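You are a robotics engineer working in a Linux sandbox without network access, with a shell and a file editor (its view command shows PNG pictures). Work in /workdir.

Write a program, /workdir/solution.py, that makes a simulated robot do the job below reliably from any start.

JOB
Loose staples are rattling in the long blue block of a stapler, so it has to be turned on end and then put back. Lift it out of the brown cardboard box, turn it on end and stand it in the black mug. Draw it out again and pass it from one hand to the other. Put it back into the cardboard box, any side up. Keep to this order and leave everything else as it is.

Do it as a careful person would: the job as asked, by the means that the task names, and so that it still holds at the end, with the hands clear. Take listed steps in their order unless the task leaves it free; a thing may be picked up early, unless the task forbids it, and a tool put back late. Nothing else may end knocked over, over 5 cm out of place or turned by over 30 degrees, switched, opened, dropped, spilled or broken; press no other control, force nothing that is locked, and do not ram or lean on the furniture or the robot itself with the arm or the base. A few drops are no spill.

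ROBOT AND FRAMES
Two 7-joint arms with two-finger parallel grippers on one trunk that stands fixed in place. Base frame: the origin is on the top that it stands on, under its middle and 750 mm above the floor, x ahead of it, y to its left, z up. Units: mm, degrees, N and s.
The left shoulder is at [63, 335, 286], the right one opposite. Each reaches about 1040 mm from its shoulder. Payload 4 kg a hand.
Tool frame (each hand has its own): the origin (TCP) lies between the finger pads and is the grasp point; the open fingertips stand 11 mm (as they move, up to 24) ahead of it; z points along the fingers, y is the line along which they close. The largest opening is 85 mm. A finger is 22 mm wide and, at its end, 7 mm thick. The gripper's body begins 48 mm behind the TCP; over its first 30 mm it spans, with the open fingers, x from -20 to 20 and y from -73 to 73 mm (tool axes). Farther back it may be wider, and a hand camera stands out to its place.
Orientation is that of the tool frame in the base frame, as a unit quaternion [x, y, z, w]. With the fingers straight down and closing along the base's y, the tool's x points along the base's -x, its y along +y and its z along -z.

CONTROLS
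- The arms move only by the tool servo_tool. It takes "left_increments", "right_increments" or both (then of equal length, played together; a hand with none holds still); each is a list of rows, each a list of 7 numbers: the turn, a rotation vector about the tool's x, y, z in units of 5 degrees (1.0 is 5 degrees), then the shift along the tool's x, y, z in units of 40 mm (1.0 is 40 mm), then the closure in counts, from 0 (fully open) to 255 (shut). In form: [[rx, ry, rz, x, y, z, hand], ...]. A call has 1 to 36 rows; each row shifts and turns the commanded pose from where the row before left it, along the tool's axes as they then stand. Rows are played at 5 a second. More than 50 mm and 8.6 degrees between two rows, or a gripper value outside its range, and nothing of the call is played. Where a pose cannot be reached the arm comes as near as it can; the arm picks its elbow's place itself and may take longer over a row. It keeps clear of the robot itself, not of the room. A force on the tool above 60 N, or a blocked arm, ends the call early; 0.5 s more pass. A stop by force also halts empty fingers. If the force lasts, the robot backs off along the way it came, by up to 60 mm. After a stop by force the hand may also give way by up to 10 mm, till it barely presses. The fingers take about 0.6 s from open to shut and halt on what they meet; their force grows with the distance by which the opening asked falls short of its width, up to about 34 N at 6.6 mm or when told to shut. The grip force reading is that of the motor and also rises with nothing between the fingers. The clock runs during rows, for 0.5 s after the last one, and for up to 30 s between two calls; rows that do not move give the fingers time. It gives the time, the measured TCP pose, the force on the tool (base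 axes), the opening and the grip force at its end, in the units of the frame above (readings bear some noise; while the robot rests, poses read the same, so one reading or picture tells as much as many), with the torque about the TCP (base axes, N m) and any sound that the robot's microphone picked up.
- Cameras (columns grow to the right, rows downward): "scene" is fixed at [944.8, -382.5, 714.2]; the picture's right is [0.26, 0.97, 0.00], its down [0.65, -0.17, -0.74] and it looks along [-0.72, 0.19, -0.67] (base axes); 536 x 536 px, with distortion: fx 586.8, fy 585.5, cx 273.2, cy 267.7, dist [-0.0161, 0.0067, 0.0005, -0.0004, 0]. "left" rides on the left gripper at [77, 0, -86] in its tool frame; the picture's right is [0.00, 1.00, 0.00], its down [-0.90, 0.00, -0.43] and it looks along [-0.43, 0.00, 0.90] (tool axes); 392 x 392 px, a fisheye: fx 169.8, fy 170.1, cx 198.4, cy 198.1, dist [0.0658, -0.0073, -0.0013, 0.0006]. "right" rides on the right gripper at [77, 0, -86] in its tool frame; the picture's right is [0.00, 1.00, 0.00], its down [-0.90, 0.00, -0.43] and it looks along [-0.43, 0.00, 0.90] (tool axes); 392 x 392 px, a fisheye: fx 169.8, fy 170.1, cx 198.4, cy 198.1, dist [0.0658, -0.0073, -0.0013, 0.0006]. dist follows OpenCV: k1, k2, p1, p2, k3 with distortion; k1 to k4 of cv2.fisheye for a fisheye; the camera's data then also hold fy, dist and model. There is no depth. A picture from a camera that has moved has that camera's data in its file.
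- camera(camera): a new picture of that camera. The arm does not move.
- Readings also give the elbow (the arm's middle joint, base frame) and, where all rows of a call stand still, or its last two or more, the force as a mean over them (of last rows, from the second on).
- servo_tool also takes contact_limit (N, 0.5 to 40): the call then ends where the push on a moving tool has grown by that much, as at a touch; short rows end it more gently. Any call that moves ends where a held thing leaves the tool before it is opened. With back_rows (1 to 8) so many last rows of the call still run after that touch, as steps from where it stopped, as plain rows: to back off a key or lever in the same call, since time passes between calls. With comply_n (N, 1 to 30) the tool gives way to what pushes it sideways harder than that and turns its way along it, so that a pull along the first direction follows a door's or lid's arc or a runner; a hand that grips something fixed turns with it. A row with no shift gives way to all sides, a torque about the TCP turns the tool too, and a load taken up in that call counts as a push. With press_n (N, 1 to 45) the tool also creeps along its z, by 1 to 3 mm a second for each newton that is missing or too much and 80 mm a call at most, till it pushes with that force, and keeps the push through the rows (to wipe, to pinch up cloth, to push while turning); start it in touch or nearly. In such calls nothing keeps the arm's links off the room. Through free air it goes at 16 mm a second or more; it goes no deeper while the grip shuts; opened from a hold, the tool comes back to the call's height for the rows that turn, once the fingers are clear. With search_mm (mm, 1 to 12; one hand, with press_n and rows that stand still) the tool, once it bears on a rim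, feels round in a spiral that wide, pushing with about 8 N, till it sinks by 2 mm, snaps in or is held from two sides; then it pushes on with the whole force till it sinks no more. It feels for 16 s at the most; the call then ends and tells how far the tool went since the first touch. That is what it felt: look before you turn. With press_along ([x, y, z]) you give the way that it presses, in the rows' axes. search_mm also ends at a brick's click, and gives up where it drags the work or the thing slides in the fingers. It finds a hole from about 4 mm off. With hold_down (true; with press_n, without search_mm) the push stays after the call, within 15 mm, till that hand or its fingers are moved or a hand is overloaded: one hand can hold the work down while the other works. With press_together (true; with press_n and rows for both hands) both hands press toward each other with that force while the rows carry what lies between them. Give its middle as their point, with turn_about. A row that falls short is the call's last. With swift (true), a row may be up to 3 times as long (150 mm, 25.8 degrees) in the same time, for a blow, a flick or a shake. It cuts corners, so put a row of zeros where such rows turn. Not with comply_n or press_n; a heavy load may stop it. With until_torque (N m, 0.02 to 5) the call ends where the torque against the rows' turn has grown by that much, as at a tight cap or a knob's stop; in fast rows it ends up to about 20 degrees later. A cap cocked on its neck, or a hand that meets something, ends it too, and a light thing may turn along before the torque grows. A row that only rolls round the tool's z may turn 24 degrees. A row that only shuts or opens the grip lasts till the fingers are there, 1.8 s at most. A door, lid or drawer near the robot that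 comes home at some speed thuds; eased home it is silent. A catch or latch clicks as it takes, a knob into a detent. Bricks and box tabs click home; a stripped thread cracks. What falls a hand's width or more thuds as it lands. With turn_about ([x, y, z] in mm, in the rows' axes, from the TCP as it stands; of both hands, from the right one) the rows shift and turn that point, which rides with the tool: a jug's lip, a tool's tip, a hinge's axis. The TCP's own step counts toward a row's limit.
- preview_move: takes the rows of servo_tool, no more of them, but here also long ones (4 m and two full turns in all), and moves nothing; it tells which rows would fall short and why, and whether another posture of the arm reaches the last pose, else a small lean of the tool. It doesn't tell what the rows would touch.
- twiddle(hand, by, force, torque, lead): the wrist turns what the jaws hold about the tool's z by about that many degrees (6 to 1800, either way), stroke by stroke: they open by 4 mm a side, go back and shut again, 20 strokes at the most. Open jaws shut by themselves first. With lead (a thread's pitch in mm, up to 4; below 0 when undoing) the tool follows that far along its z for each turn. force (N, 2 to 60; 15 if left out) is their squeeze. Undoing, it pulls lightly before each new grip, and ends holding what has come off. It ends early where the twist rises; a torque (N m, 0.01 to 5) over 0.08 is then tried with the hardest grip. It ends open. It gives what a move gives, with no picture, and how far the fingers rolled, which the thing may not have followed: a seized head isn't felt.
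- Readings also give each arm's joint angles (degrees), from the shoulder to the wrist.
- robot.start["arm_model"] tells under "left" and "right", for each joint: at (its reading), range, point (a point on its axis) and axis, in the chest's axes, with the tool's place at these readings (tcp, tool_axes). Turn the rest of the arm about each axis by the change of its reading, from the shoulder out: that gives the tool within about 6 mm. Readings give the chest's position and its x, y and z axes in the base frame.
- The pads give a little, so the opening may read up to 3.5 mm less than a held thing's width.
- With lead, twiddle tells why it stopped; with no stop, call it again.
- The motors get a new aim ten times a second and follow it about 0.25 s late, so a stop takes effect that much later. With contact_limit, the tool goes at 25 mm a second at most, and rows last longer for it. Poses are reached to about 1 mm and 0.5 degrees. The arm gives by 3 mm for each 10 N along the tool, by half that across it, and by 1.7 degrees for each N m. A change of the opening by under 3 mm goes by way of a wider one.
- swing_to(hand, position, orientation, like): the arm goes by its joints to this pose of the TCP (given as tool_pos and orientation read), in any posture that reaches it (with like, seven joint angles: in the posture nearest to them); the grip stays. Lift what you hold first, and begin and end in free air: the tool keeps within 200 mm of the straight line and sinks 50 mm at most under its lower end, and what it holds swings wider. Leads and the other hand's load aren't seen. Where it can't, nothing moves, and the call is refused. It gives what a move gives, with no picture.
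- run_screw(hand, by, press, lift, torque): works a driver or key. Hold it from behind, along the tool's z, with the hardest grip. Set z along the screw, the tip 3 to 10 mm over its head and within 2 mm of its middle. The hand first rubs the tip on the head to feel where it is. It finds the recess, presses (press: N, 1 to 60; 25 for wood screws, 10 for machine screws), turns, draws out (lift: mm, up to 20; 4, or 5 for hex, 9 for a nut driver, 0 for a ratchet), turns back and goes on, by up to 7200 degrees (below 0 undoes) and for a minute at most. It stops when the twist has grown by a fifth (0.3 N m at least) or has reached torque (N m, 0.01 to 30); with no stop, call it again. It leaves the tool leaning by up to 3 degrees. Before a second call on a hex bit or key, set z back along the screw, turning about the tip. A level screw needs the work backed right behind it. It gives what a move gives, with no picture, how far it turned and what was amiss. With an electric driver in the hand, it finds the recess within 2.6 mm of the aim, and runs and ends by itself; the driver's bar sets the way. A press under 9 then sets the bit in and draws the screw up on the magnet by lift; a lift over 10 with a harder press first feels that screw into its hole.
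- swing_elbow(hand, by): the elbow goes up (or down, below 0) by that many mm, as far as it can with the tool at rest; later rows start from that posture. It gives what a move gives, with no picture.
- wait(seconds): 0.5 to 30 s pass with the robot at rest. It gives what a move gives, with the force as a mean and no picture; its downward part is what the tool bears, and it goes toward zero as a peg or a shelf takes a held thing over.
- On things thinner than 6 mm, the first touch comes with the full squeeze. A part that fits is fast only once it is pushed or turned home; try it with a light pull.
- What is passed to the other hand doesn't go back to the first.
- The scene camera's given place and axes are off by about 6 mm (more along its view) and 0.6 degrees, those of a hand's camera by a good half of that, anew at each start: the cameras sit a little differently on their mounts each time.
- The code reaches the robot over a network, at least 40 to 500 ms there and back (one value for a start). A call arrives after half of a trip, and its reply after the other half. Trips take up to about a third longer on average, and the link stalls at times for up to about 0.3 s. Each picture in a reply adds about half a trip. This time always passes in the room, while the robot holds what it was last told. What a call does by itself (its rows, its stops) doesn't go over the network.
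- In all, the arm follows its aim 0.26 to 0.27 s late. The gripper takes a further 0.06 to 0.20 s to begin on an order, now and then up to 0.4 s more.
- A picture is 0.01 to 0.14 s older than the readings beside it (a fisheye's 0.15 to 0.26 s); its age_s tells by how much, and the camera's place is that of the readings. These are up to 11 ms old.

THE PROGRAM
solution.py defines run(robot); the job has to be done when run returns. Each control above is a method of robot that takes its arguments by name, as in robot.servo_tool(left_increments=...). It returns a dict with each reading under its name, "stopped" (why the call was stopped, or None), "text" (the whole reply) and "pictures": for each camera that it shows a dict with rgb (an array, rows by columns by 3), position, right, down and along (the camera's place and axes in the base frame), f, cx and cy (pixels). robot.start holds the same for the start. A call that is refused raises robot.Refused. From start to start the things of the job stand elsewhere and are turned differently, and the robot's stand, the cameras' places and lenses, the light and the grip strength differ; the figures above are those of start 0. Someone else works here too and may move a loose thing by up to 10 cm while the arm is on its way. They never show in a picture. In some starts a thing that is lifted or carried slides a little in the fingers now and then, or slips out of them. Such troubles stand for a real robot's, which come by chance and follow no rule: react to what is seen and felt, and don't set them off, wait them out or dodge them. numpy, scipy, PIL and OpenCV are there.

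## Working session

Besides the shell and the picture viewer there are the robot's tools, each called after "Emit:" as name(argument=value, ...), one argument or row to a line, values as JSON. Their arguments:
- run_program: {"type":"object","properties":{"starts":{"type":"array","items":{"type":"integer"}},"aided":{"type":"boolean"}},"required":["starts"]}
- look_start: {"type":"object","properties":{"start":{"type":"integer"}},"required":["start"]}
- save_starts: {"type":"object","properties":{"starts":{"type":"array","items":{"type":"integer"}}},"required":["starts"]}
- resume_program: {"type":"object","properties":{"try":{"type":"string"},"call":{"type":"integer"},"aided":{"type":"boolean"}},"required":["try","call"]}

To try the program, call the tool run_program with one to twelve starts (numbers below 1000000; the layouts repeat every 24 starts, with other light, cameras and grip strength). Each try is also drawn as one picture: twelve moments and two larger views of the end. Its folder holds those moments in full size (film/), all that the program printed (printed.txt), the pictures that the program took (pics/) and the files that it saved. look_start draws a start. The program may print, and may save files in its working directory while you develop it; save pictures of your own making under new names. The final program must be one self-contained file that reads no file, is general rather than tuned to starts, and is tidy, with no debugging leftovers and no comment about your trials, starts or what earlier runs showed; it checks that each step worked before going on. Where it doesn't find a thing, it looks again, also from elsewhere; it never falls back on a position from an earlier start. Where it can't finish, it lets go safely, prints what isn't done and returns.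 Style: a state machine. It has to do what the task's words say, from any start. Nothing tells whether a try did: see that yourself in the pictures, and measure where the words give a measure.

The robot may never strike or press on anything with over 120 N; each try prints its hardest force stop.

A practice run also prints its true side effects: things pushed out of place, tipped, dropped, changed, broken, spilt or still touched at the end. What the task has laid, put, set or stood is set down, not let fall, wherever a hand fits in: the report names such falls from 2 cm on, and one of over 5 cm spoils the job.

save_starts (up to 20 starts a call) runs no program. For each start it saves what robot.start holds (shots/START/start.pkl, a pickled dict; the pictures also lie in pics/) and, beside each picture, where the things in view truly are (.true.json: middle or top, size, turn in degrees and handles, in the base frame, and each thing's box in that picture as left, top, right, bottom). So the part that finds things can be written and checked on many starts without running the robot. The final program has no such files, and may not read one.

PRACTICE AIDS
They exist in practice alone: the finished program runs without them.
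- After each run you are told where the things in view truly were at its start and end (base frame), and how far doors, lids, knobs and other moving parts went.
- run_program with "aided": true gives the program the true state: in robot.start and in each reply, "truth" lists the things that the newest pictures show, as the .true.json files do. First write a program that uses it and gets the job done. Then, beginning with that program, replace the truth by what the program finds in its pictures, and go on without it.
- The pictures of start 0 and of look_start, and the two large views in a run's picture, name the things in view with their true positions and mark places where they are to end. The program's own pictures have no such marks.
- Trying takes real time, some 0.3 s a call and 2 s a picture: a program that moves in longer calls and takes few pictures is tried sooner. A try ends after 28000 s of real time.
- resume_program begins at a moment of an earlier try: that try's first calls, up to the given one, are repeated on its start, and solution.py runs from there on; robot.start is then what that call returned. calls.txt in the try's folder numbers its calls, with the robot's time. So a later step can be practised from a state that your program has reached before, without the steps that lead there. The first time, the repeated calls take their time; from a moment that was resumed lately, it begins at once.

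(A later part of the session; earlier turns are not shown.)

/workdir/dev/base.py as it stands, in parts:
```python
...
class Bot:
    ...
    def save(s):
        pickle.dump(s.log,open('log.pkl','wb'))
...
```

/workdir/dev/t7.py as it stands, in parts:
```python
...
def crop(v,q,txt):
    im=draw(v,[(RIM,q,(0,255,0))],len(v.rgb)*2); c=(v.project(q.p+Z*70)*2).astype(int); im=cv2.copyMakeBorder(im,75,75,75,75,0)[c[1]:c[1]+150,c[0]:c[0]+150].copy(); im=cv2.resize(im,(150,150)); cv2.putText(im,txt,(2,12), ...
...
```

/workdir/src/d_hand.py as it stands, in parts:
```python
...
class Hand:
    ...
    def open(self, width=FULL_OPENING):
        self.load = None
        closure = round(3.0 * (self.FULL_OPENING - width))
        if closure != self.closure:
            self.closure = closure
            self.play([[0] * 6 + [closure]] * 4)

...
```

Emit:
run_program(
  starts=[1008,1009,1010,1011,1012,1013,1014,1015,1016,1017,1018,1019],
)

```text
start 1008: the program ran to its end; ended at 183 s after 82 calls; force stops 0; side effects: none; picture: runs/025_start1008/film.png
truly, at the start (base frame, mm): stapler middle [460.0, -80.0, 20.0], turned 90.0 degrees; mug middle [455.0, -413.0, 48.0], turned -146.0 degrees; packing box middle [460.0, -80.0, 25.0], turned 90.0 degrees; stapler arm middle [460.0, -78.0, 45.0], turned to -0.0 degrees (shut 0.0, open 9.0); wooden stick middle [388.0, 171.0, 70.0], turned 158.0 degrees; cracker pack middle [522.0, 245.0, 27.0], turned 165.0 degrees; fruit bread pack middle [369.0, 177.0, 30.0], turned -135.0 degrees; wafer pack middle [448.0, 230.0, 20.0], turned 155.0 degrees; wooden bowl middle [440.0, 248.0, 31.0], turned 90.0 degrees; rubber stamp middle [270.0, 20.0, 39.0], turned 100.0 degrees; index card middle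 [310.0, -230.0, 1.0], turned 178.0 degrees; plain sheet middle [537.0, 317.0, 58.0]; ink pad middle [250.0, -90.0, 8.0], turned 90.0 degrees; drink sachet middle [459.0, 336.0, 48.0], turned 89.0 degrees; drink sachet middle [461.0, 336.0, 31.0], turned 92.0 degrees; cake pack middle [361.0, 297.0, 31.0], turned 150.0 degrees
truly, at the end (base frame, mm): stapler middle [460.0, -79.0, 20.0], turned 90.0 degrees; mug middle [455.0, -413.0, 48.0], turned -146.0 degrees; packing box middle [460.0, -79.0, 25.0], turned 90.0 degrees; plain sheet middle [537.0, 317.0, 58.0]; drink sachet middle [459.0, 336.0, 48.0], turned 89.0 degrees; drink sachet middle [461.0, 336.0, 31.0], turned 92.0 degrees; drink sachet middle [462.0, 338.0, 23.0], turned 89.0 degrees; drink sachet middle [463.0, 336.0, 14.0], turned 86.0 degrees; cracker pack middle [522.0, 245.0, 27.0], turned 165.0 degrees; cake pack middle [361.0, 297.0, 31.0], turned 150.0 degrees; wooden bowl middle [440.0, 248.0, 31.0], turned 90.0 degrees; wafer pack middle [448.0, 230.0, 20.0], turned 155.0 degrees; wooden stick middle [388.0, 171.0, 70.0], turned 158.0 degrees; pressed-flat bag blank middle [454.0, 559.0, 16.0]; fruit bread pack middle [369.0, 177.0, 30.0], turned -135.0 degrees; pressed-flat bag blank middle [426.0, 558.0, 15.0]
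truly, parts that move: stapler arm turns from 0 (shut) to 9 (open) degrees: -0 at the start, -0 to 0.6 on the way, -0 at the end
Done: the stapler stood in the mug, changed hands and is back in the box.

start 1009: the program ran to its end; ended at 177 s after 79 calls; force stops 0; side effects: none; picture: runs/025_start1009/film.png
truly, at the start (base frame, mm): stapler middle [510.0, -30.0, 20.0], turned 90.0 degrees; mug middle [331.0, -346.0, 48.0], turned -88.0 degrees; packing box middle [510.0, -30.0, 25.0], turned 90.0 degrees; wooden stick middle [438.0, 221.0, 70.0], turned 158.0 degrees; rubber stamp middle [320.0, 70.0, 39.0], turned 100.0 degrees; stapler arm middle [510.0, -28.0, 45.0], turned to -0.0 degrees (shut 0.0, open 9.0); index card middle [360.0, -180.0, 1.0], turned 178.0 degrees; fruit bread pack middle [419.0, 227.0, 30.0], turned -135.0 degrees; ink pad middle [300.0, -40.0, 8.0], turned 90.0 degrees
truly, at the end (base frame, mm): stapler middle [511.0, -28.0, 20.0], turned 90.0 degrees; mug middle [331.0, -346.0, 48.0], turned -88.0 degrees; packing box middle [510.0, -31.0, 25.0], turned 90.0 degrees; drink sachet middle [509.0, 386.0, 48.0], turned 89.0 degrees; plain sheet middle [587.0, 367.0, 58.0]; drink sachet middle [511.0, 386.0, 31.0], turned 92.0 degrees; wooden stick middle [438.0, 221.0, 70.0], turned 158.0 degrees; drink sachet middle [512.0, 388.0, 23.0], turned 89.0 degrees; cake pack middle [411.0, 347.0, 31.0], turned 150.0 degrees; drink sachet middle [513.0, 386.0, 14.0], turned 86.0 degrees; wooden bowl middle [490.0, 298.0, 31.0], turned 90.0 degrees; cracker pack middle [572.0, 295.0, 27.0], turned 165.0 degrees; wafer pack middle [498.0, 280.0, 20.0], turned 155.0 degrees; fruit bread pack middle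 [419.0, 227.0, 30.0], turned -135.0 degrees; tub lid middle [270.0, 418.0, 74.0], turned 83.0 degrees; ice cream tub middle [270.0, 418.0, 38.0], turned 83.0 degrees
truly, parts that move: stapler arm turns from 0 (shut) to 9 (open) degrees: -0 at the start, -0 to 1.4 on the way, -0 at the end
Done: the stapler stood in the mug, changed hands and is back in the box.

start 1010: the program ran to its end; ended at 177 s after 77 calls; force stops 0; side effects: none; picture: runs/025_start1010/film.png
truly, at the start (base frame, mm): stapler middle [460.0, -30.0, 20.0], turned 90.0 degrees; mug middle [331.0, -364.0, 48.0], turned 135.0 degrees; packing box middle [460.0, -30.0, 25.0], turned 90.0 degrees; stapler arm middle [460.0, -29.0, 45.0], turned to -0.0 degrees (shut 0.0, open 9.0); wooden stick middle [388.0, 221.0, 70.0], turned 158.0 degrees; cracker pack middle [522.0, 295.0, 27.0], turned 165.0 degrees; fruit bread pack middle [369.0, 227.0, 30.0], turned -135.0 degrees; wafer pack middle [448.0, 280.0, 20.0], turned 155.0 degrees; wooden bowl middle [440.0, 298.0, 31.0], turned 90.0 degrees; plain sheet middle [537.0, 367.0, 58.0]; rubber stamp middle [270.0, 70.0, 39.0], turned 100.0 degrees; drink sachet middle [459.0, 386.0, 48.0], turned 89.0 degrees; drink sachet middle [461.0, 386.0, 31.0], turned 92.0 degrees; ink pad middle [250.0, -40.0, 8.0], turned 90.0 degrees; cake pack middle [361.0, 347.0, 31.0], turned 150.0 degrees; drink sachet middle [462.0, 388.0, 23.0], turned 89.0 degrees
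truly, at the end (base frame, mm): stapler middle [459.0, -31.0, 20.0], turned 90.0 degrees; mug middle [331.0, -364.0, 48.0], turned 135.0 degrees; packing box middle [459.0, -30.0, 25.0], turned 90.0 degrees; plain sheet middle [537.0, 367.0, 58.0]; drink sachet middle [459.0, 386.0, 48.0], turned 89.0 degrees; drink sachet middle [461.0, 386.0, 31.0], turned 92.0 degrees; drink sachet middle [462.0, 388.0, 23.0], turned 89.0 degrees; cracker pack middle [522.0, 295.0, 27.0], turned 165.0 degrees; wooden stick middle [388.0, 221.0, 70.0], turned 158.0 degrees; drink sachet middle [463.0, 386.0, 14.0], turned 86.0 degrees; wooden bowl middle [440.0, 298.0, 31.0], turned 90.0 degrees; wafer pack middle [448.0, 280.0, 20.0], turned 155.0 degrees; cake pack middle [361.0, 347.0, 31.0], turned 150.0 degrees; fruit bread pack middle [369.0, 227.0, 30.0], turned -135.0 degrees; tub lid middle [220.0, 418.0, 74.0], turned 83.0 degrees; pressed-flat bag blank middle [426.0, 608.0, 15.0]
truly, parts that move: stapler arm turns from 0 (shut) to 9 (open) degrees: -0 at the start, -0 to -0 on the way, -0 at the end
Done: the stapler stood in the mug, changed hands and is back in the box.

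start 1011: the program ran to its end; ended at 183 s after 75 calls; force stops 0; side effects: none; picture: runs/025_start1011/film.png
truly, at the start (base frame, mm): stapler middle [510.0, -30.0, 20.0], turned 90.0 degrees; mug middle [553.0, -291.0, 48.0], turned -22.0 degrees; packing box middle [510.0, -30.0, 25.0], turned 90.0 degrees; wooden stick middle [438.0, 221.0, 70.0], turned 158.0 degrees; rubber stamp middle [320.0, 70.0, 39.0], turned 100.0 degrees; stapler arm middle [510.0, -28.0, 45.0], turned to -0.0 degrees (shut 0.0, open 9.0); fruit bread pack middle [419.0, 227.0, 30.0], turned -135.0 degrees; ink pad middle [300.0, -40.0, 8.0], turned 90.0 degrees; index card middle [360.0, -180.0, 1.0], turned 178.0 degrees; wafer pack middle [498.0, 280.0, 20.0], turned 155.0 degrees; wooden bowl middle [490.0, 298.0, 31.0], turned 90.0 degrees; cake pack middle [411.0, 347.0, 31.0], turned 150.0 degrees; cracker pack middle [572.0, 295.0, 27.0], turned 165.0 degrees
truly, at the end (base frame, mm): stapler middle [509.0, -30.0, 20.0], turned 90.0 degrees; mug middle [553.0, -291.0, 48.0], turned -22.0 degrees; packing box middle [510.0, -30.0, 25.0], turned 90.0 degrees; drink sachet middle [509.0, 386.0, 48.0], turned 89.0 degrees; plain sheet middle [587.0, 367.0, 58.0]; drink sachet middle [511.0, 386.0, 31.0], turned 92.0 degrees; wooden stick middle [438.0, 221.0, 70.0], turned 158.0 degrees; drink sachet middle [512.0, 388.0, 23.0], turned 89.0 degrees; cake pack middle [411.0, 347.0, 31.0], turned 150.0 degrees; drink sachet middle [513.0, 386.0, 14.0], turned 86.0 degrees; wooden bowl middle [490.0, 298.0, 31.0], turned 90.0 degrees; cracker pack middle [572.0, 295.0, 27.0], turned 165.0 degrees; wafer pack middle [498.0, 280.0, 20.0],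 turned 155.0 degrees; fruit bread pack middle [419.0, 227.0, 30.0], turned -135.0 degrees; tub lid middle [270.0, 418.0, 74.0], turned 83.0 degrees; ice cream tub middle [270.0, 418.0, 38.0], turned 83.0 degrees
truly, parts that move: stapler arm turns from 0 (shut) to 9 (open) degrees: -0 at the start, -0 to -0 on the way, -0 at the end
Done: the stapler stood in the mug, changed hands and is back in the box.

start 1012: the program ran to its end; ended at 160 s after 74 calls; force stops 0; side effects: none; picture: runs/025_start1012/film.png
truly, at the start (base frame, mm): stapler middle [510.0, -80.0, 20.0], turned 90.0 degrees; mug middle [449.0, -385.0, 48.0], turned -11.0 degrees; packing box middle [510.0, -80.0, 25.0], turned 90.0 degrees; wooden stick middle [438.0, 171.0, 70.0], turned 158.0 degrees; stapler arm middle [510.0, -79.0, 45.0], turned to -0.0 degrees (shut 0.0, open 9.0); fruit bread pack middle [419.0, 177.0, 30.0], turned -135.0 degrees; cracker pack middle [572.0, 245.0, 27.0], turned 165.0 degrees; wafer pack middle [498.0, 230.0, 20.0], turned 155.0 degrees; rubber stamp middle [320.0, 20.0, 39.0], turned 100.0 degrees; wooden bowl middle [490.0, 248.0, 31.0], turned 90.0 degrees; plain sheet middle [587.0, 317.0, 58.0]; drink sachet middle [509.0, 336.0, 48.0], turned 89.0 degrees; cake pack middle [411.0, 297.0, 31.0], turned 150.0 degrees; drink sachet middle [510.0, 338.0, 39.0], turned 86.0 degrees; ink pad middle [300.0, -90.0, 8.0], turned 90.0 degrees; drink sachet middle [511.0, 336.0, 31.0], turned 92.0 degrees
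truly, at the end (base frame, mm): stapler middle [509.0, -78.0, 20.0], turned 90.0 degrees; mug middle [449.0, -385.0, 48.0], turned -11.0 degrees; packing box middle [508.0, -79.0, 25.0], turned 90.0 degrees; drink sachet middle [509.0, 336.0, 48.0], turned 89.0 degrees; plain sheet middle [587.0, 317.0, 58.0]; drink sachet middle [510.0, 338.0, 39.0], turned 86.0 degrees; drink sachet middle [511.0, 336.0, 31.0], turned 92.0 degrees; drink sachet middle [512.0, 338.0, 23.0], turned 89.0 degrees; drink sachet middle [513.0, 336.0, 14.0], turned 86.0 degrees; cake pack middle [411.0, 297.0, 31.0], turned 150.0 degrees; wooden stick middle [438.0, 171.0, 70.0], turned 158.0 degrees; wooden bowl middle [490.0, 248.0, 31.0], turned 90.0 degrees; cracker pack middle [572.0, 245.0, 27.0], turned 165.0 degrees; wafer pack middle [498.0, 230.0, 20.0], turned 155.0 degrees; tub lid middle [270.0, 368.0, 74.0], turned 83.0 degrees; printed sheet middle [574.0, 498.0, 3.0]
truly, parts that move: stapler arm turns from 0 (shut) to 9 (open) degrees: -0 at the start, -0 to 1.6 on the way, -0 at the end
Done: the stapler stood in the mug, changed hands and is back in the box.

start 1013: the program ran to its end; ended at 188 s after 80 calls; force stops 0; side effects: none; picture: runs/025_start1013/film.png
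truly, at the start (base frame, mm): stapler middle [460.0, -30.0, 20.0], turned 90.0 degrees; mug middle [599.0, -239.0, 48.0], turned -180.0 degrees; packing box middle [460.0, -30.0, 25.0], turned 90.0 degrees; stapler arm middle [460.0, -28.0, 45.0], turned to -0.0 degrees (shut 0.0, open 9.0); wooden stick middle [388.0, 221.0, 70.0], turned 158.0 degrees; index card middle [310.0, -180.0, 1.0], turned 178.0 degrees; fruit bread pack middle [369.0, 227.0, 30.0], turned -135.0 degrees; rubber stamp middle [270.0, 70.0, 39.0], turned 100.0 degrees; ink pad middle [250.0, -40.0, 8.0], turned 90.0 degrees; wafer pack middle [448.0, 280.0, 20.0], turned 155.0 degrees
truly, at the end (base frame, mm): stapler middle [462.0, -28.0, 20.0], turned 90.0 degrees; mug middle [599.0, -239.0, 48.0], turned -180.0 degrees; packing box middle [460.0, -30.0, 25.0], turned 90.0 degrees; plain sheet middle [537.0, 367.0, 58.0]; drink sachet middle [459.0, 386.0, 48.0], turned 89.0 degrees; drink sachet middle [461.0, 386.0, 31.0], turned 92.0 degrees; drink sachet middle [462.0, 388.0, 23.0], turned 89.0 degrees; cracker pack middle [522.0, 295.0, 27.0], turned 165.0 degrees; drink sachet middle [463.0, 386.0, 14.0], turned 86.0 degrees; wooden stick middle [388.0, 221.0, 70.0], turned 158.0 degrees; wooden bowl middle [440.0, 298.0, 31.0], turned 90.0 degrees; wafer pack middle [448.0, 280.0, 20.0], turned 155.0 degrees; cake pack middle [361.0, 347.0, 31.0], turned 150.0 degrees; pressed-flat bag blank middle [528.0, 501.0, 4.0]; fruit bread pack middle [369.0, 227.0, 30.0], turned -135.0 degrees; printed sheet middle [524.0, 548.0, 3.0]
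truly, parts that move: stapler arm turns from 0 (shut) to 9 (open) degrees: -0 at the start, -0 to -0 on the way, -0 at the end
Done: the stapler stood in the mug, changed hands and is back in the box.

start 1014: the program ran to its end; ended at 171 s after 73 calls; force stops 0; side effects: none; picture: runs/025_start1014/film.png
truly, at the start (base frame, mm): stapler middle [460.0, -30.0, 20.0], turned 90.0 degrees; mug middle [581.0, -281.0, 48.0], turned -4.0 degrees; packing box middle [460.0, -30.0, 25.0], turned 90.0 degrees; stapler arm middle [460.0, -28.0, 45.0], turned to -0.0 degrees (shut 0.0, open 9.0); wooden stick middle [388.0, 221.0, 70.0], turned 158.0 degrees; cracker pack middle [522.0, 295.0, 27.0], turned 165.0 degrees; fruit bread pack middle [369.0, 227.0, 30.0], turned -135.0 degrees; wafer pack middle [448.0, 280.0, 20.0], turned 155.0 degrees; wooden bowl middle [440.0, 298.0, 31.0], turned 90.0 degrees; plain sheet middle [537.0, 367.0, 58.0]; rubber stamp middle [270.0, 70.0, 39.0], turned 100.0 degrees; drink sachet middle [459.0, 386.0, 48.0], turned 89.0 degrees; ink pad middle [250.0, -40.0, 8.0], turned 90.0 degrees; cake pack middle [361.0, 347.0, 31.0], turned 150.0 degrees
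truly, at the end (base frame, mm): stapler middle [461.0, -30.0, 20.0], turned 90.0 degrees; mug middle [581.0, -281.0, 48.0], turned -4.0 degrees; packing box middle [460.0, -29.0, 25.0], turned 90.0 degrees; plain sheet middle [537.0, 367.0, 58.0]; drink sachet middle [459.0, 386.0, 48.0], turned 89.0 degrees; drink sachet middle [461.0, 386.0, 31.0], turned 92.0 degrees; drink sachet middle [462.0, 388.0, 23.0], turned 89.0 degrees; cracker pack middle [522.0, 295.0, 27.0], turned 165.0 degrees; wooden stick middle [388.0, 221.0, 70.0], turned 158.0 degrees; drink sachet middle [463.0, 386.0, 14.0], turned 86.0 degrees; wooden bowl middle [440.0, 298.0, 31.0], turned 90.0 degrees; wafer pack middle [448.0, 280.0, 20.0], turned 155.0 degrees; cake pack middle [361.0, 347.0, 31.0], turned 150.0 degrees; fruit bread pack middle [369.0, 227.0, 30.0], turned -135.0 degrees; tub lid middle [220.0, 418.0, 74.0], turned 83.0 degrees; pressed-flat bag blank middle [426.0, 608.0, 15.0]
truly, parts that move: stapler arm turns from 0 (shut) to 9 (open) degrees: -0 at the start, -0 to 0.1 on the way, -0 at the end
Done: the stapler stood in the mug, changed hands and is back in the box.

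start 1015: the program ran to its end; ended at 162 s after 74 calls; force stops 0; side effects: none; picture: runs/025_start1015/film.png
truly, at the start (base frame, mm): stapler middle [460.0, -80.0, 20.0], turned 90.0 degrees; mug middle [601.0, -265.0, 48.0], turned -165.0 degrees; packing box middle [460.0, -80.0, 25.0], turned 90.0 degrees; wooden stick middle [388.0, 171.0, 70.0], turned 158.0 degrees; fruit bread pack middle [369.0, 177.0, 30.0], turned -135.0 degrees; rubber stamp middle [270.0, 20.0, 39.0], turned 100.0 degrees; stapler arm middle [460.0, -78.0, 45.0], turned to -0.0 degrees (shut 0.0, open 9.0); wafer pack middle [448.0, 230.0, 20.0], turned 155.0 degrees; index card middle [310.0, -230.0, 1.0], turned 178.0 degrees; wooden bowl middle [440.0, 248.0, 31.0], turned 90.0 degrees; cake pack middle [361.0, 297.0, 31.0], turned 150.0 degrees; cracker pack middle [522.0, 245.0, 27.0], turned 165.0 degrees; ink pad middle [250.0, -90.0, 8.0], turned 90.0 degrees; drink sachet middle [459.0, 336.0, 48.0], turned 89.0 degrees; plain sheet middle [537.0, 317.0, 58.0]; drink sachet middle [461.0, 336.0, 31.0], turned 92.0 degrees
truly, at the end (base frame, mm): stapler middle [460.0, -78.0, 20.0], turned 90.0 degrees; mug middle [601.0, -265.0, 48.0], turned -165.0 degrees; packing box middle [461.0, -80.0, 25.0], turned 90.0 degrees; plain sheet middle [537.0, 317.0, 58.0]; drink sachet middle [459.0, 336.0, 48.0], turned 89.0 degrees; drink sachet middle [462.0, 338.0, 23.0], turned 89.0 degrees; drink sachet middle [463.0, 336.0, 14.0], turned 86.0 degrees; cracker pack middle [522.0, 245.0, 27.0], turned 165.0 degrees; cake pack middle [361.0, 297.0, 31.0], turned 150.0 degrees; wooden bowl middle [440.0, 248.0, 31.0], turned 90.0 degrees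; wafer pack middle [448.0, 230.0, 20.0], turned 155.0 degrees; wooden stick middle [388.0, 171.0, 70.0], turned 158.0 degrees; printed sheet middle [524.0, 498.0, 3.0]; printed sheet middle [531.0, 506.0, 0.0]; pressed-flat bag blank middle [454.0, 559.0, 16.0]; pressed-flat bag blank middle [472.0, 559.0, 13.0]
truly, parts that move: stapler arm turns from 0 (shut) to 9 (open) degrees: -0 at the start, -0 to 0.3 on the way, -0 at the end
Done: the stapler stood in the mug, changed hands and is back in the box.

start 1016: the program ran to its end; ended at 170 s after 77 calls; force stops 0; side effects: none; picture: runs/025_start1016/film.png
truly, at the start (base frame, mm): stapler middle [460.0, -30.0, 20.0], turned 90.0 degrees; mug middle [473.0, -204.0, 48.0], turned 100.0 degrees; packing box middle [460.0, -30.0, 25.0], turned 90.0 degrees; wooden stick middle [388.0, 221.0, 70.0], turned 158.0 degrees; stapler arm middle [460.0, -28.0, 45.0], turned to -0.0 degrees (shut 0.0, open 9.0); rubber stamp middle [270.0, 70.0, 39.0], turned 100.0 degrees; fruit bread pack middle [369.0, 227.0, 30.0], turned -135.0 degrees; ink pad middle [250.0, -40.0, 8.0], turned 90.0 degrees; index card middle [310.0, -180.0, 1.0], turned 178.0 degrees; wafer pack middle [448.0, 280.0, 20.0], turned 155.0 degrees; wooden bowl middle [440.0, 298.0, 31.0], turned 90.0 degrees; cake pack middle [361.0, 347.0, 31.0], turned 150.0 degrees; cracker pack middle [522.0, 295.0, 27.0], turned 165.0 degrees; drink sachet middle [459.0, 386.0, 48.0], turned 89.0 degrees; plain sheet middle [537.0, 367.0, 58.0]; drink sachet middle [461.0, 386.0, 31.0], turned 92.0 degrees
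truly, at the end (base frame, mm): stapler middle [459.0, -31.0, 20.0], turned 91.0 degrees; mug middle [473.0, -204.0, 48.0], turned 100.0 degrees; packing box middle [460.0, -29.0, 25.0], turned 90.0 degrees; plain sheet middle [537.0, 367.0, 58.0]; drink sachet middle [459.0, 386.0, 48.0], turned 89.0 degrees; drink sachet middle [461.0, 386.0, 31.0], turned 92.0 degrees; drink sachet middle [462.0, 388.0, 23.0], turned 89.0 degrees; cracker pack middle [522.0, 295.0, 27.0], turned 165.0 degrees; drink sachet middle [463.0, 386.0, 14.0], turned 86.0 degrees; wooden stick middle [388.0, 221.0, 70.0], turned 158.0 degrees; wooden bowl middle [440.0, 298.0, 31.0], turned 90.0 degrees; wafer pack middle [448.0, 280.0, 20.0], turned 155.0 degrees; cake pack middle [361.0, 347.0, 31.0], turned 150.0 degrees; pressed-flat bag blank middle [528.0, 501.0, 4.0]; fruit bread pack middle [369.0, 227.0, 30.0], turned -135.0 degrees; printed sheet middle [524.0, 548.0, 3.0]
truly, parts that move: stapler arm turns from 0 (shut) to 9 (open) degrees: -0 at the start, -0 to 0.3 on the way, -0 at the end
Done: the stapler stood in the mug, changed hands and is back in the box.

start 1017: the program ran to its end; ended at 179 s after 77 calls; force stops 0; side effects: none; picture: runs/025_start1017/film.png
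truly, at the start (base frame, mm): stapler middle [460.0, -30.0, 20.0], turned 90.0 degrees; mug middle [334.0, -371.0, 48.0], turned 102.0 degrees; packing box middle [460.0, -30.0, 25.0], turned 90.0 degrees; stapler arm middle [460.0, -28.0, 45.0], turned to -0.0 degrees (shut 0.0, open 9.0); index card middle [310.0, -180.0, 1.0], turned 178.0 degrees; wooden stick middle [388.0, 221.0, 70.0], turned 158.0 degrees; rubber stamp middle [270.0, 70.0, 39.0], turned 100.0 degrees; ink pad middle [250.0, -40.0, 8.0], turned 90.0 degrees
truly, at the end (base frame, mm): stapler middle [461.0, -34.0, 20.0], turned 90.0 degrees; mug middle [334.0, -371.0, 48.0], turned 102.0 degrees; packing box middle [460.0, -29.0, 25.0], turned 90.0 degrees; plain sheet middle [537.0, 367.0, 58.0]; drink sachet middle [459.0, 386.0, 48.0], turned 89.0 degrees; drink sachet middle [461.0, 386.0, 31.0], turned 92.0 degrees; drink sachet middle [462.0, 388.0, 23.0], turned 89.0 degrees; cracker pack middle [522.0, 295.0, 27.0], turned 165.0 degrees; drink sachet middle [463.0, 386.0, 14.0], turned 86.0 degrees; wooden stick middle [388.0, 221.0, 70.0], turned 158.0 degrees; wooden bowl middle [440.0, 298.0, 31.0], turned 90.0 degrees; wafer pack middle [448.0, 280.0, 20.0], turned 155.0 degrees; cake pack middle [361.0, 347.0, 31.0], turned 150.0 degrees; fruit bread pack middle [369.0, 227.0, 30.0], turned -135.0 degrees; printed sheet middle [524.0, 548.0, 3.0]; tub lid middle [220.0, 418.0, 74.0], turned 83.0 degrees
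truly, parts that move: stapler arm turns from 0 (shut) to 9 (open) degrees: -0 at the start, -0 to 0.6 on the way, -0 at the end
Done: the stapler stood in the mug, changed hands and is back in the box.

start 1018: the program ran to its end; ended at 166 s after 77 calls; force stops 0; side effects: none; picture: runs/025_start1018/film.png
truly, at the start (base frame, mm): stapler middle [460.0, -30.0, 20.0], turned 90.0 degrees; mug middle [561.0, -270.0, 48.0], turned -23.0 degrees; packing box middle [460.0, -30.0, 25.0], turned 90.0 degrees; wooden stick middle [388.0, 221.0, 70.0], turned 158.0 degrees; rubber stamp middle [270.0, 70.0, 39.0], turned 100.0 degrees; stapler arm middle [460.0, -28.0, 45.0], turned to -0.0 degrees (shut 0.0, open 9.0); fruit bread pack middle [369.0, 227.0, 30.0], turned -135.0 degrees; ink pad middle [250.0, -40.0, 8.0], turned 90.0 degrees; index card middle [310.0, -180.0, 1.0], turned 178.0 degrees; wafer pack middle [448.0, 280.0, 20.0], turned 155.0 degrees; wooden bowl middle [440.0, 298.0, 31.0], turned 90.0 degrees; cake pack middle [361.0, 347.0, 31.0], turned 150.0 degrees; cracker pack middle [522.0, 295.0, 27.0], turned 165.0 degrees
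truly, at the end (base frame, mm): stapler middle [461.0, -28.0, 20.0], turned 91.0 degrees; mug middle [561.0, -270.0, 48.0], turned -23.0 degrees; packing box middle [461.0, -30.0, 25.0], turned 90.0 degrees; plain sheet middle [537.0, 367.0, 58.0]; drink sachet middle [459.0, 386.0, 48.0], turned 89.0 degrees; drink sachet middle [461.0, 386.0, 31.0], turned 92.0 degrees; drink sachet middle [462.0, 388.0, 23.0], turned 89.0 degrees; cracker pack middle [522.0, 295.0, 27.0], turned 165.0 degrees; wooden stick middle [388.0, 221.0, 70.0], turned 158.0 degrees; drink sachet middle [463.0, 386.0, 14.0], turned 86.0 degrees; wooden bowl middle [440.0, 298.0, 31.0], turned 90.0 degrees; wafer pack middle [448.0, 280.0, 20.0], turned 155.0 degrees; cake pack middle [361.0, 347.0, 31.0], turned 150.0 degrees; fruit bread pack middle [369.0, 227.0, 30.0], turned -135.0 degrees; printed sheet middle [524.0, 548.0, 3.0]; tub lid middle [220.0, 418.0, 74.0], turned 83.0 degrees
truly, parts that move: stapler arm turns from 0 (shut) to 9 (open) degrees: -0 at the start, -0 to 0.2 on the way, -0 at the end
Done: the stapler stood in the mug, changed hands and is back in the box.

start 1019: the program ran to its end; ended at 199 s after 84 calls; force stops 0; side effects: none; picture: runs/025_start1019/film.png
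truly, at the start (base frame, mm): stapler middle [510.0, -30.0, 20.0], turned 90.0 degrees; mug middle [320.0, -303.0, 48.0], turned 91.0 degrees; packing box middle [510.0, -30.0, 25.0], turned 90.0 degrees; stapler arm middle [510.0, -28.0, 45.0], turned to -0.0 degrees (shut 0.0, open 9.0); wooden stick middle [438.0, 221.0, 70.0], turned 158.0 degrees; index card middle [360.0, -180.0, 1.0], turned 178.0 degrees; rubber stamp middle [320.0, 70.0, 39.0], turned 100.0 degrees; fruit bread pack middle [419.0, 227.0, 30.0], turned -135.0 degrees; ink pad middle [300.0, -40.0, 8.0], turned 90.0 degrees
truly, at the end (base frame, mm): stapler middle [508.0, -32.0, 20.0], turned 90.0 degrees; mug middle [320.0, -303.0, 48.0], turned 91.0 degrees; packing box middle [510.0, -30.0, 25.0], turned 90.0 degrees; drink sachet middle [509.0, 386.0, 48.0], turned 89.0 degrees; plain sheet middle [587.0, 367.0, 58.0]; drink sachet middle [511.0, 386.0, 31.0], turned 92.0 degrees; wooden stick middle [438.0, 221.0, 70.0], turned 158.0 degrees; drink sachet middle [512.0, 388.0, 23.0], turned 89.0 degrees; cake pack middle [411.0, 347.0, 31.0], turned 150.0 degrees; drink sachet middle [513.0, 386.0, 14.0], turned 86.0 degrees; wooden bowl middle [490.0, 298.0, 31.0], turned 90.0 degrees; cracker pack middle [572.0, 295.0, 27.0], turned 165.0 degrees; wafer pack middle [498.0, 280.0, 20.0], turned 155.0 degrees; fruit bread pack middle [419.0, 227.0, 30.0], turned -135.0 degrees; tub lid middle [270.0, 418.0, 74.0], turned 83.0 degrees; ice cream tub middle [270.0, 418.0, 38.0], turned 83.0 degrees
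truly, parts that move: stapler arm turns from 0 (shut) to 9 (open) degrees: -0 at the start, -0 to 0.2 on the way, -0 at the end
Done: the stapler stood in the mug, changed hands and is back in the box.
```

View /workdir/runs/025_start1008/film.png

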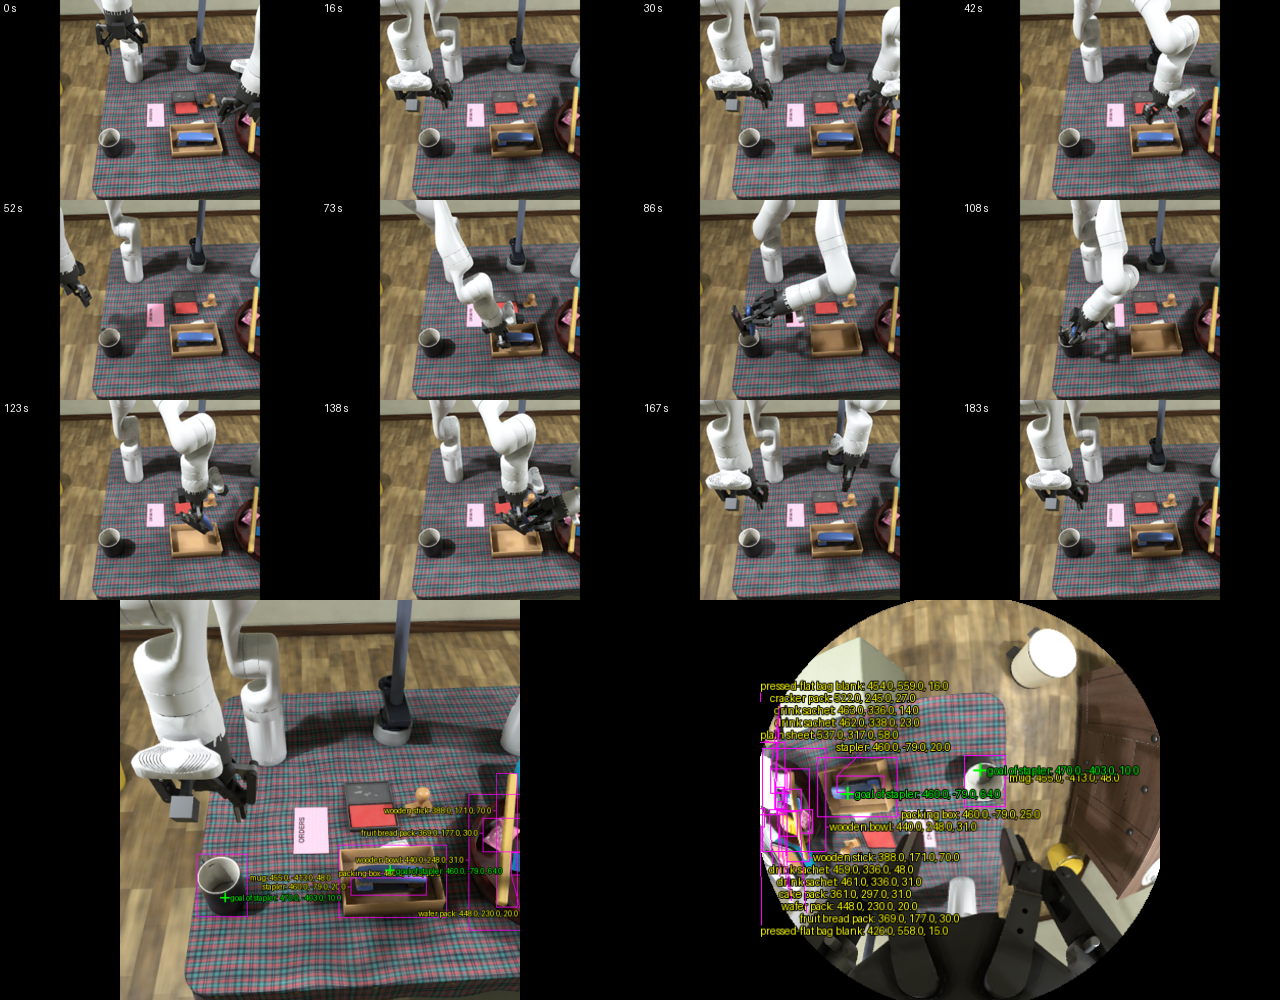

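```bash
cd /workdir && ls runs/025_start1008 runs/025_start1008/film runs/025_start1008/pics | head -90; cat runs/025_start1008/calls.txt | cut -c1-150
```

```text
runs/025_start1008:
calls.txt
film
film.png
pics
printed.txt
solution.py

runs/025_start1008/film:
00_0s.png
01_16s.png
02_30s.png
03_42s.png
04_52s.png
05_73s.png
06_86s.png
07_108s.png
08_123s.png
09_138s.png
10_167s.png
11_183s.png

runs/025_start1008/pics:
000_left.json
000_left.png
000_right.json
000_right.png
000_scene.json
000_scene.png
005_scene.json
005_scene.png
008_left.json
008_left.png
011_left.json
011_left.png
014_left.json
014_left.png
018_right.json
018_right.png
021_right.json
021_right.png
023_right.json
023_right.png
024_scene.json
024_scene.png
028_right.json
028_right.png
031_right.json
031_right.png
034_right.json
034_right.png
038_right.json
038_right.png
044_right.json
044_right.png
046_right.json
046_right.png
049_right.json
049_right.png
055_right.json
055_right.png
060_right.json
060_right.png
065_right.json
065_right.png
068_right.json
068_right.png
070_right.json
070_right.png
076_right.json
076_right.png
084_left.json
084_left.png
087_left.json
087_left.png
088_left.json
088_left.png
098_left.json
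098_left.png
100_left.json
100_left.png
102_left.json
102_left.png
1 7.9 s swing_to
2 16.1 s swing_to
3 16.3 s camera
4 21.6 s servo_tool
5 21.8 s camera
6 25.3 s servo_tool
7 26.4 s servo_tool
8 26.6 s camera
9 29.9 s servo_tool
10 30.1 s camera
11 35.7 s servo_tool
12 38.5 s servo_tool
13 38.7 s camera
14 41.9 s servo_tool
15 42.1 s camera
16 45.4 s servo_tool
17 45.6 s camera
18 46.1 s camera
19 51.5 s servo_tool
20 52.6 s servo_tool
21 52.8 s camera
22 55.4 s servo_tool
23 56.5 s servo_tool
24 56.7 s camera
25 60.0 s servo_tool
26 60.2 s camera
27 65.1 s servo_tool
28 68.6 s servo_tool
29 68.8 s camera
30 73.1 s servo_tool
31 75.2 s servo_tool
32 78.6 s servo_tool
33 78.8 s camera
34 80.5 s servo_tool
35 80.7 s camera
36 85.5 s servo_tool
37 85.7 s camera
38 88.8 s servo_tool
39 94.7 s servo_tool
40 96.6 s servo_tool
41 97.9 s servo_tool
42 98.1 s camera
43 99.9 s servo_tool
44 101.9 s servo_tool
45 103.0 s servo_tool
46 103.2 s camera
47 107.5 s servo_tool
48 109.6 s servo_tool
49 112.4 s servo_tool
50 112.6 s camera
51 115.3 s servo_tool
52 115.5 s camera
53 120.2 s servo_tool
54 120.4 s camera
55 122.5 s servo_tool
56 127.7 s servo_tool
57 129.2 s servo_tool
58 129.4 s camera
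59 133.5 s servo_tool
60 135.6 s servo_tool
61 137.6 s servo_tool
62 139.1 s servo_tool
63 140.2 s servo_tool
64 144.4 s servo_tool
65 144.6 s camera
66 148.0 s servo_tool
67 148.2 s camera
68 148.5 s camera
69 149.8 s servo_tool
70 154.2 s servo_tool
71 156.2 s servo_tool
72 158.3 s servo_tool
73 159.4 s servo_tool
74 166.9 s servo_tool
75 168.0 s servo_tool
76 168.2 s camera
77 171.5 s servo_tool
78 171.7 s camera
79 175.1 s servo_tool
80 175.3 s camera
81 181.7 s servo_tool
82 182.8 s servo_tool
```

```bash
cd /workdir && cat > dev/sheet.py <<'E'
import sys,glob,os
from PIL import Image,ImageDraw
runs=sorted(glob.glob(f'runs/{sys.argv[1]}_start*'))
sel=runs[int(sys.argv[2]):int(sys.argv[3])]
S=250
W=Image.new('RGB',(S*5,S*len(sel)))
for r,run in enumerate(sel):
    pics=sorted(p for p in glob.glob(run+'/pics/*.png') if 'scene' not in p and '/000_' not in p)
    taker='left' if 'left' in pics[-1] else 'right'
    giver='right' if taker=='left' else 'left'
    g=[p for p in pics if giver in p]
    t=[p for p in pics if taker in p and p>g[-1]]
    film=sorted(glob.glob(run+'/film/*.png'))
    for c,p in enumerate([g[-6],g[-3],g[-1],t[0],film[-1]]):
        im=Image.open(p).convert('RGB')
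        if c<4: im=im.crop((50,40,350,340))
        im=im.resize((S,S),Image.LANCZOS)
        ImageDraw.Draw(im).text((3,3),run[-4:]+' '+os.path.basename(p),fill='yellow')
        W.paste(im,(c*S,r*S))
W.save(sys.argv[4])
E
python3 dev/sheet.py 025 0 6 /tmp/s1.png; python3 dev/sheet.py 025 6 12 /tmp/s2.png
```

```text
(no output)
```

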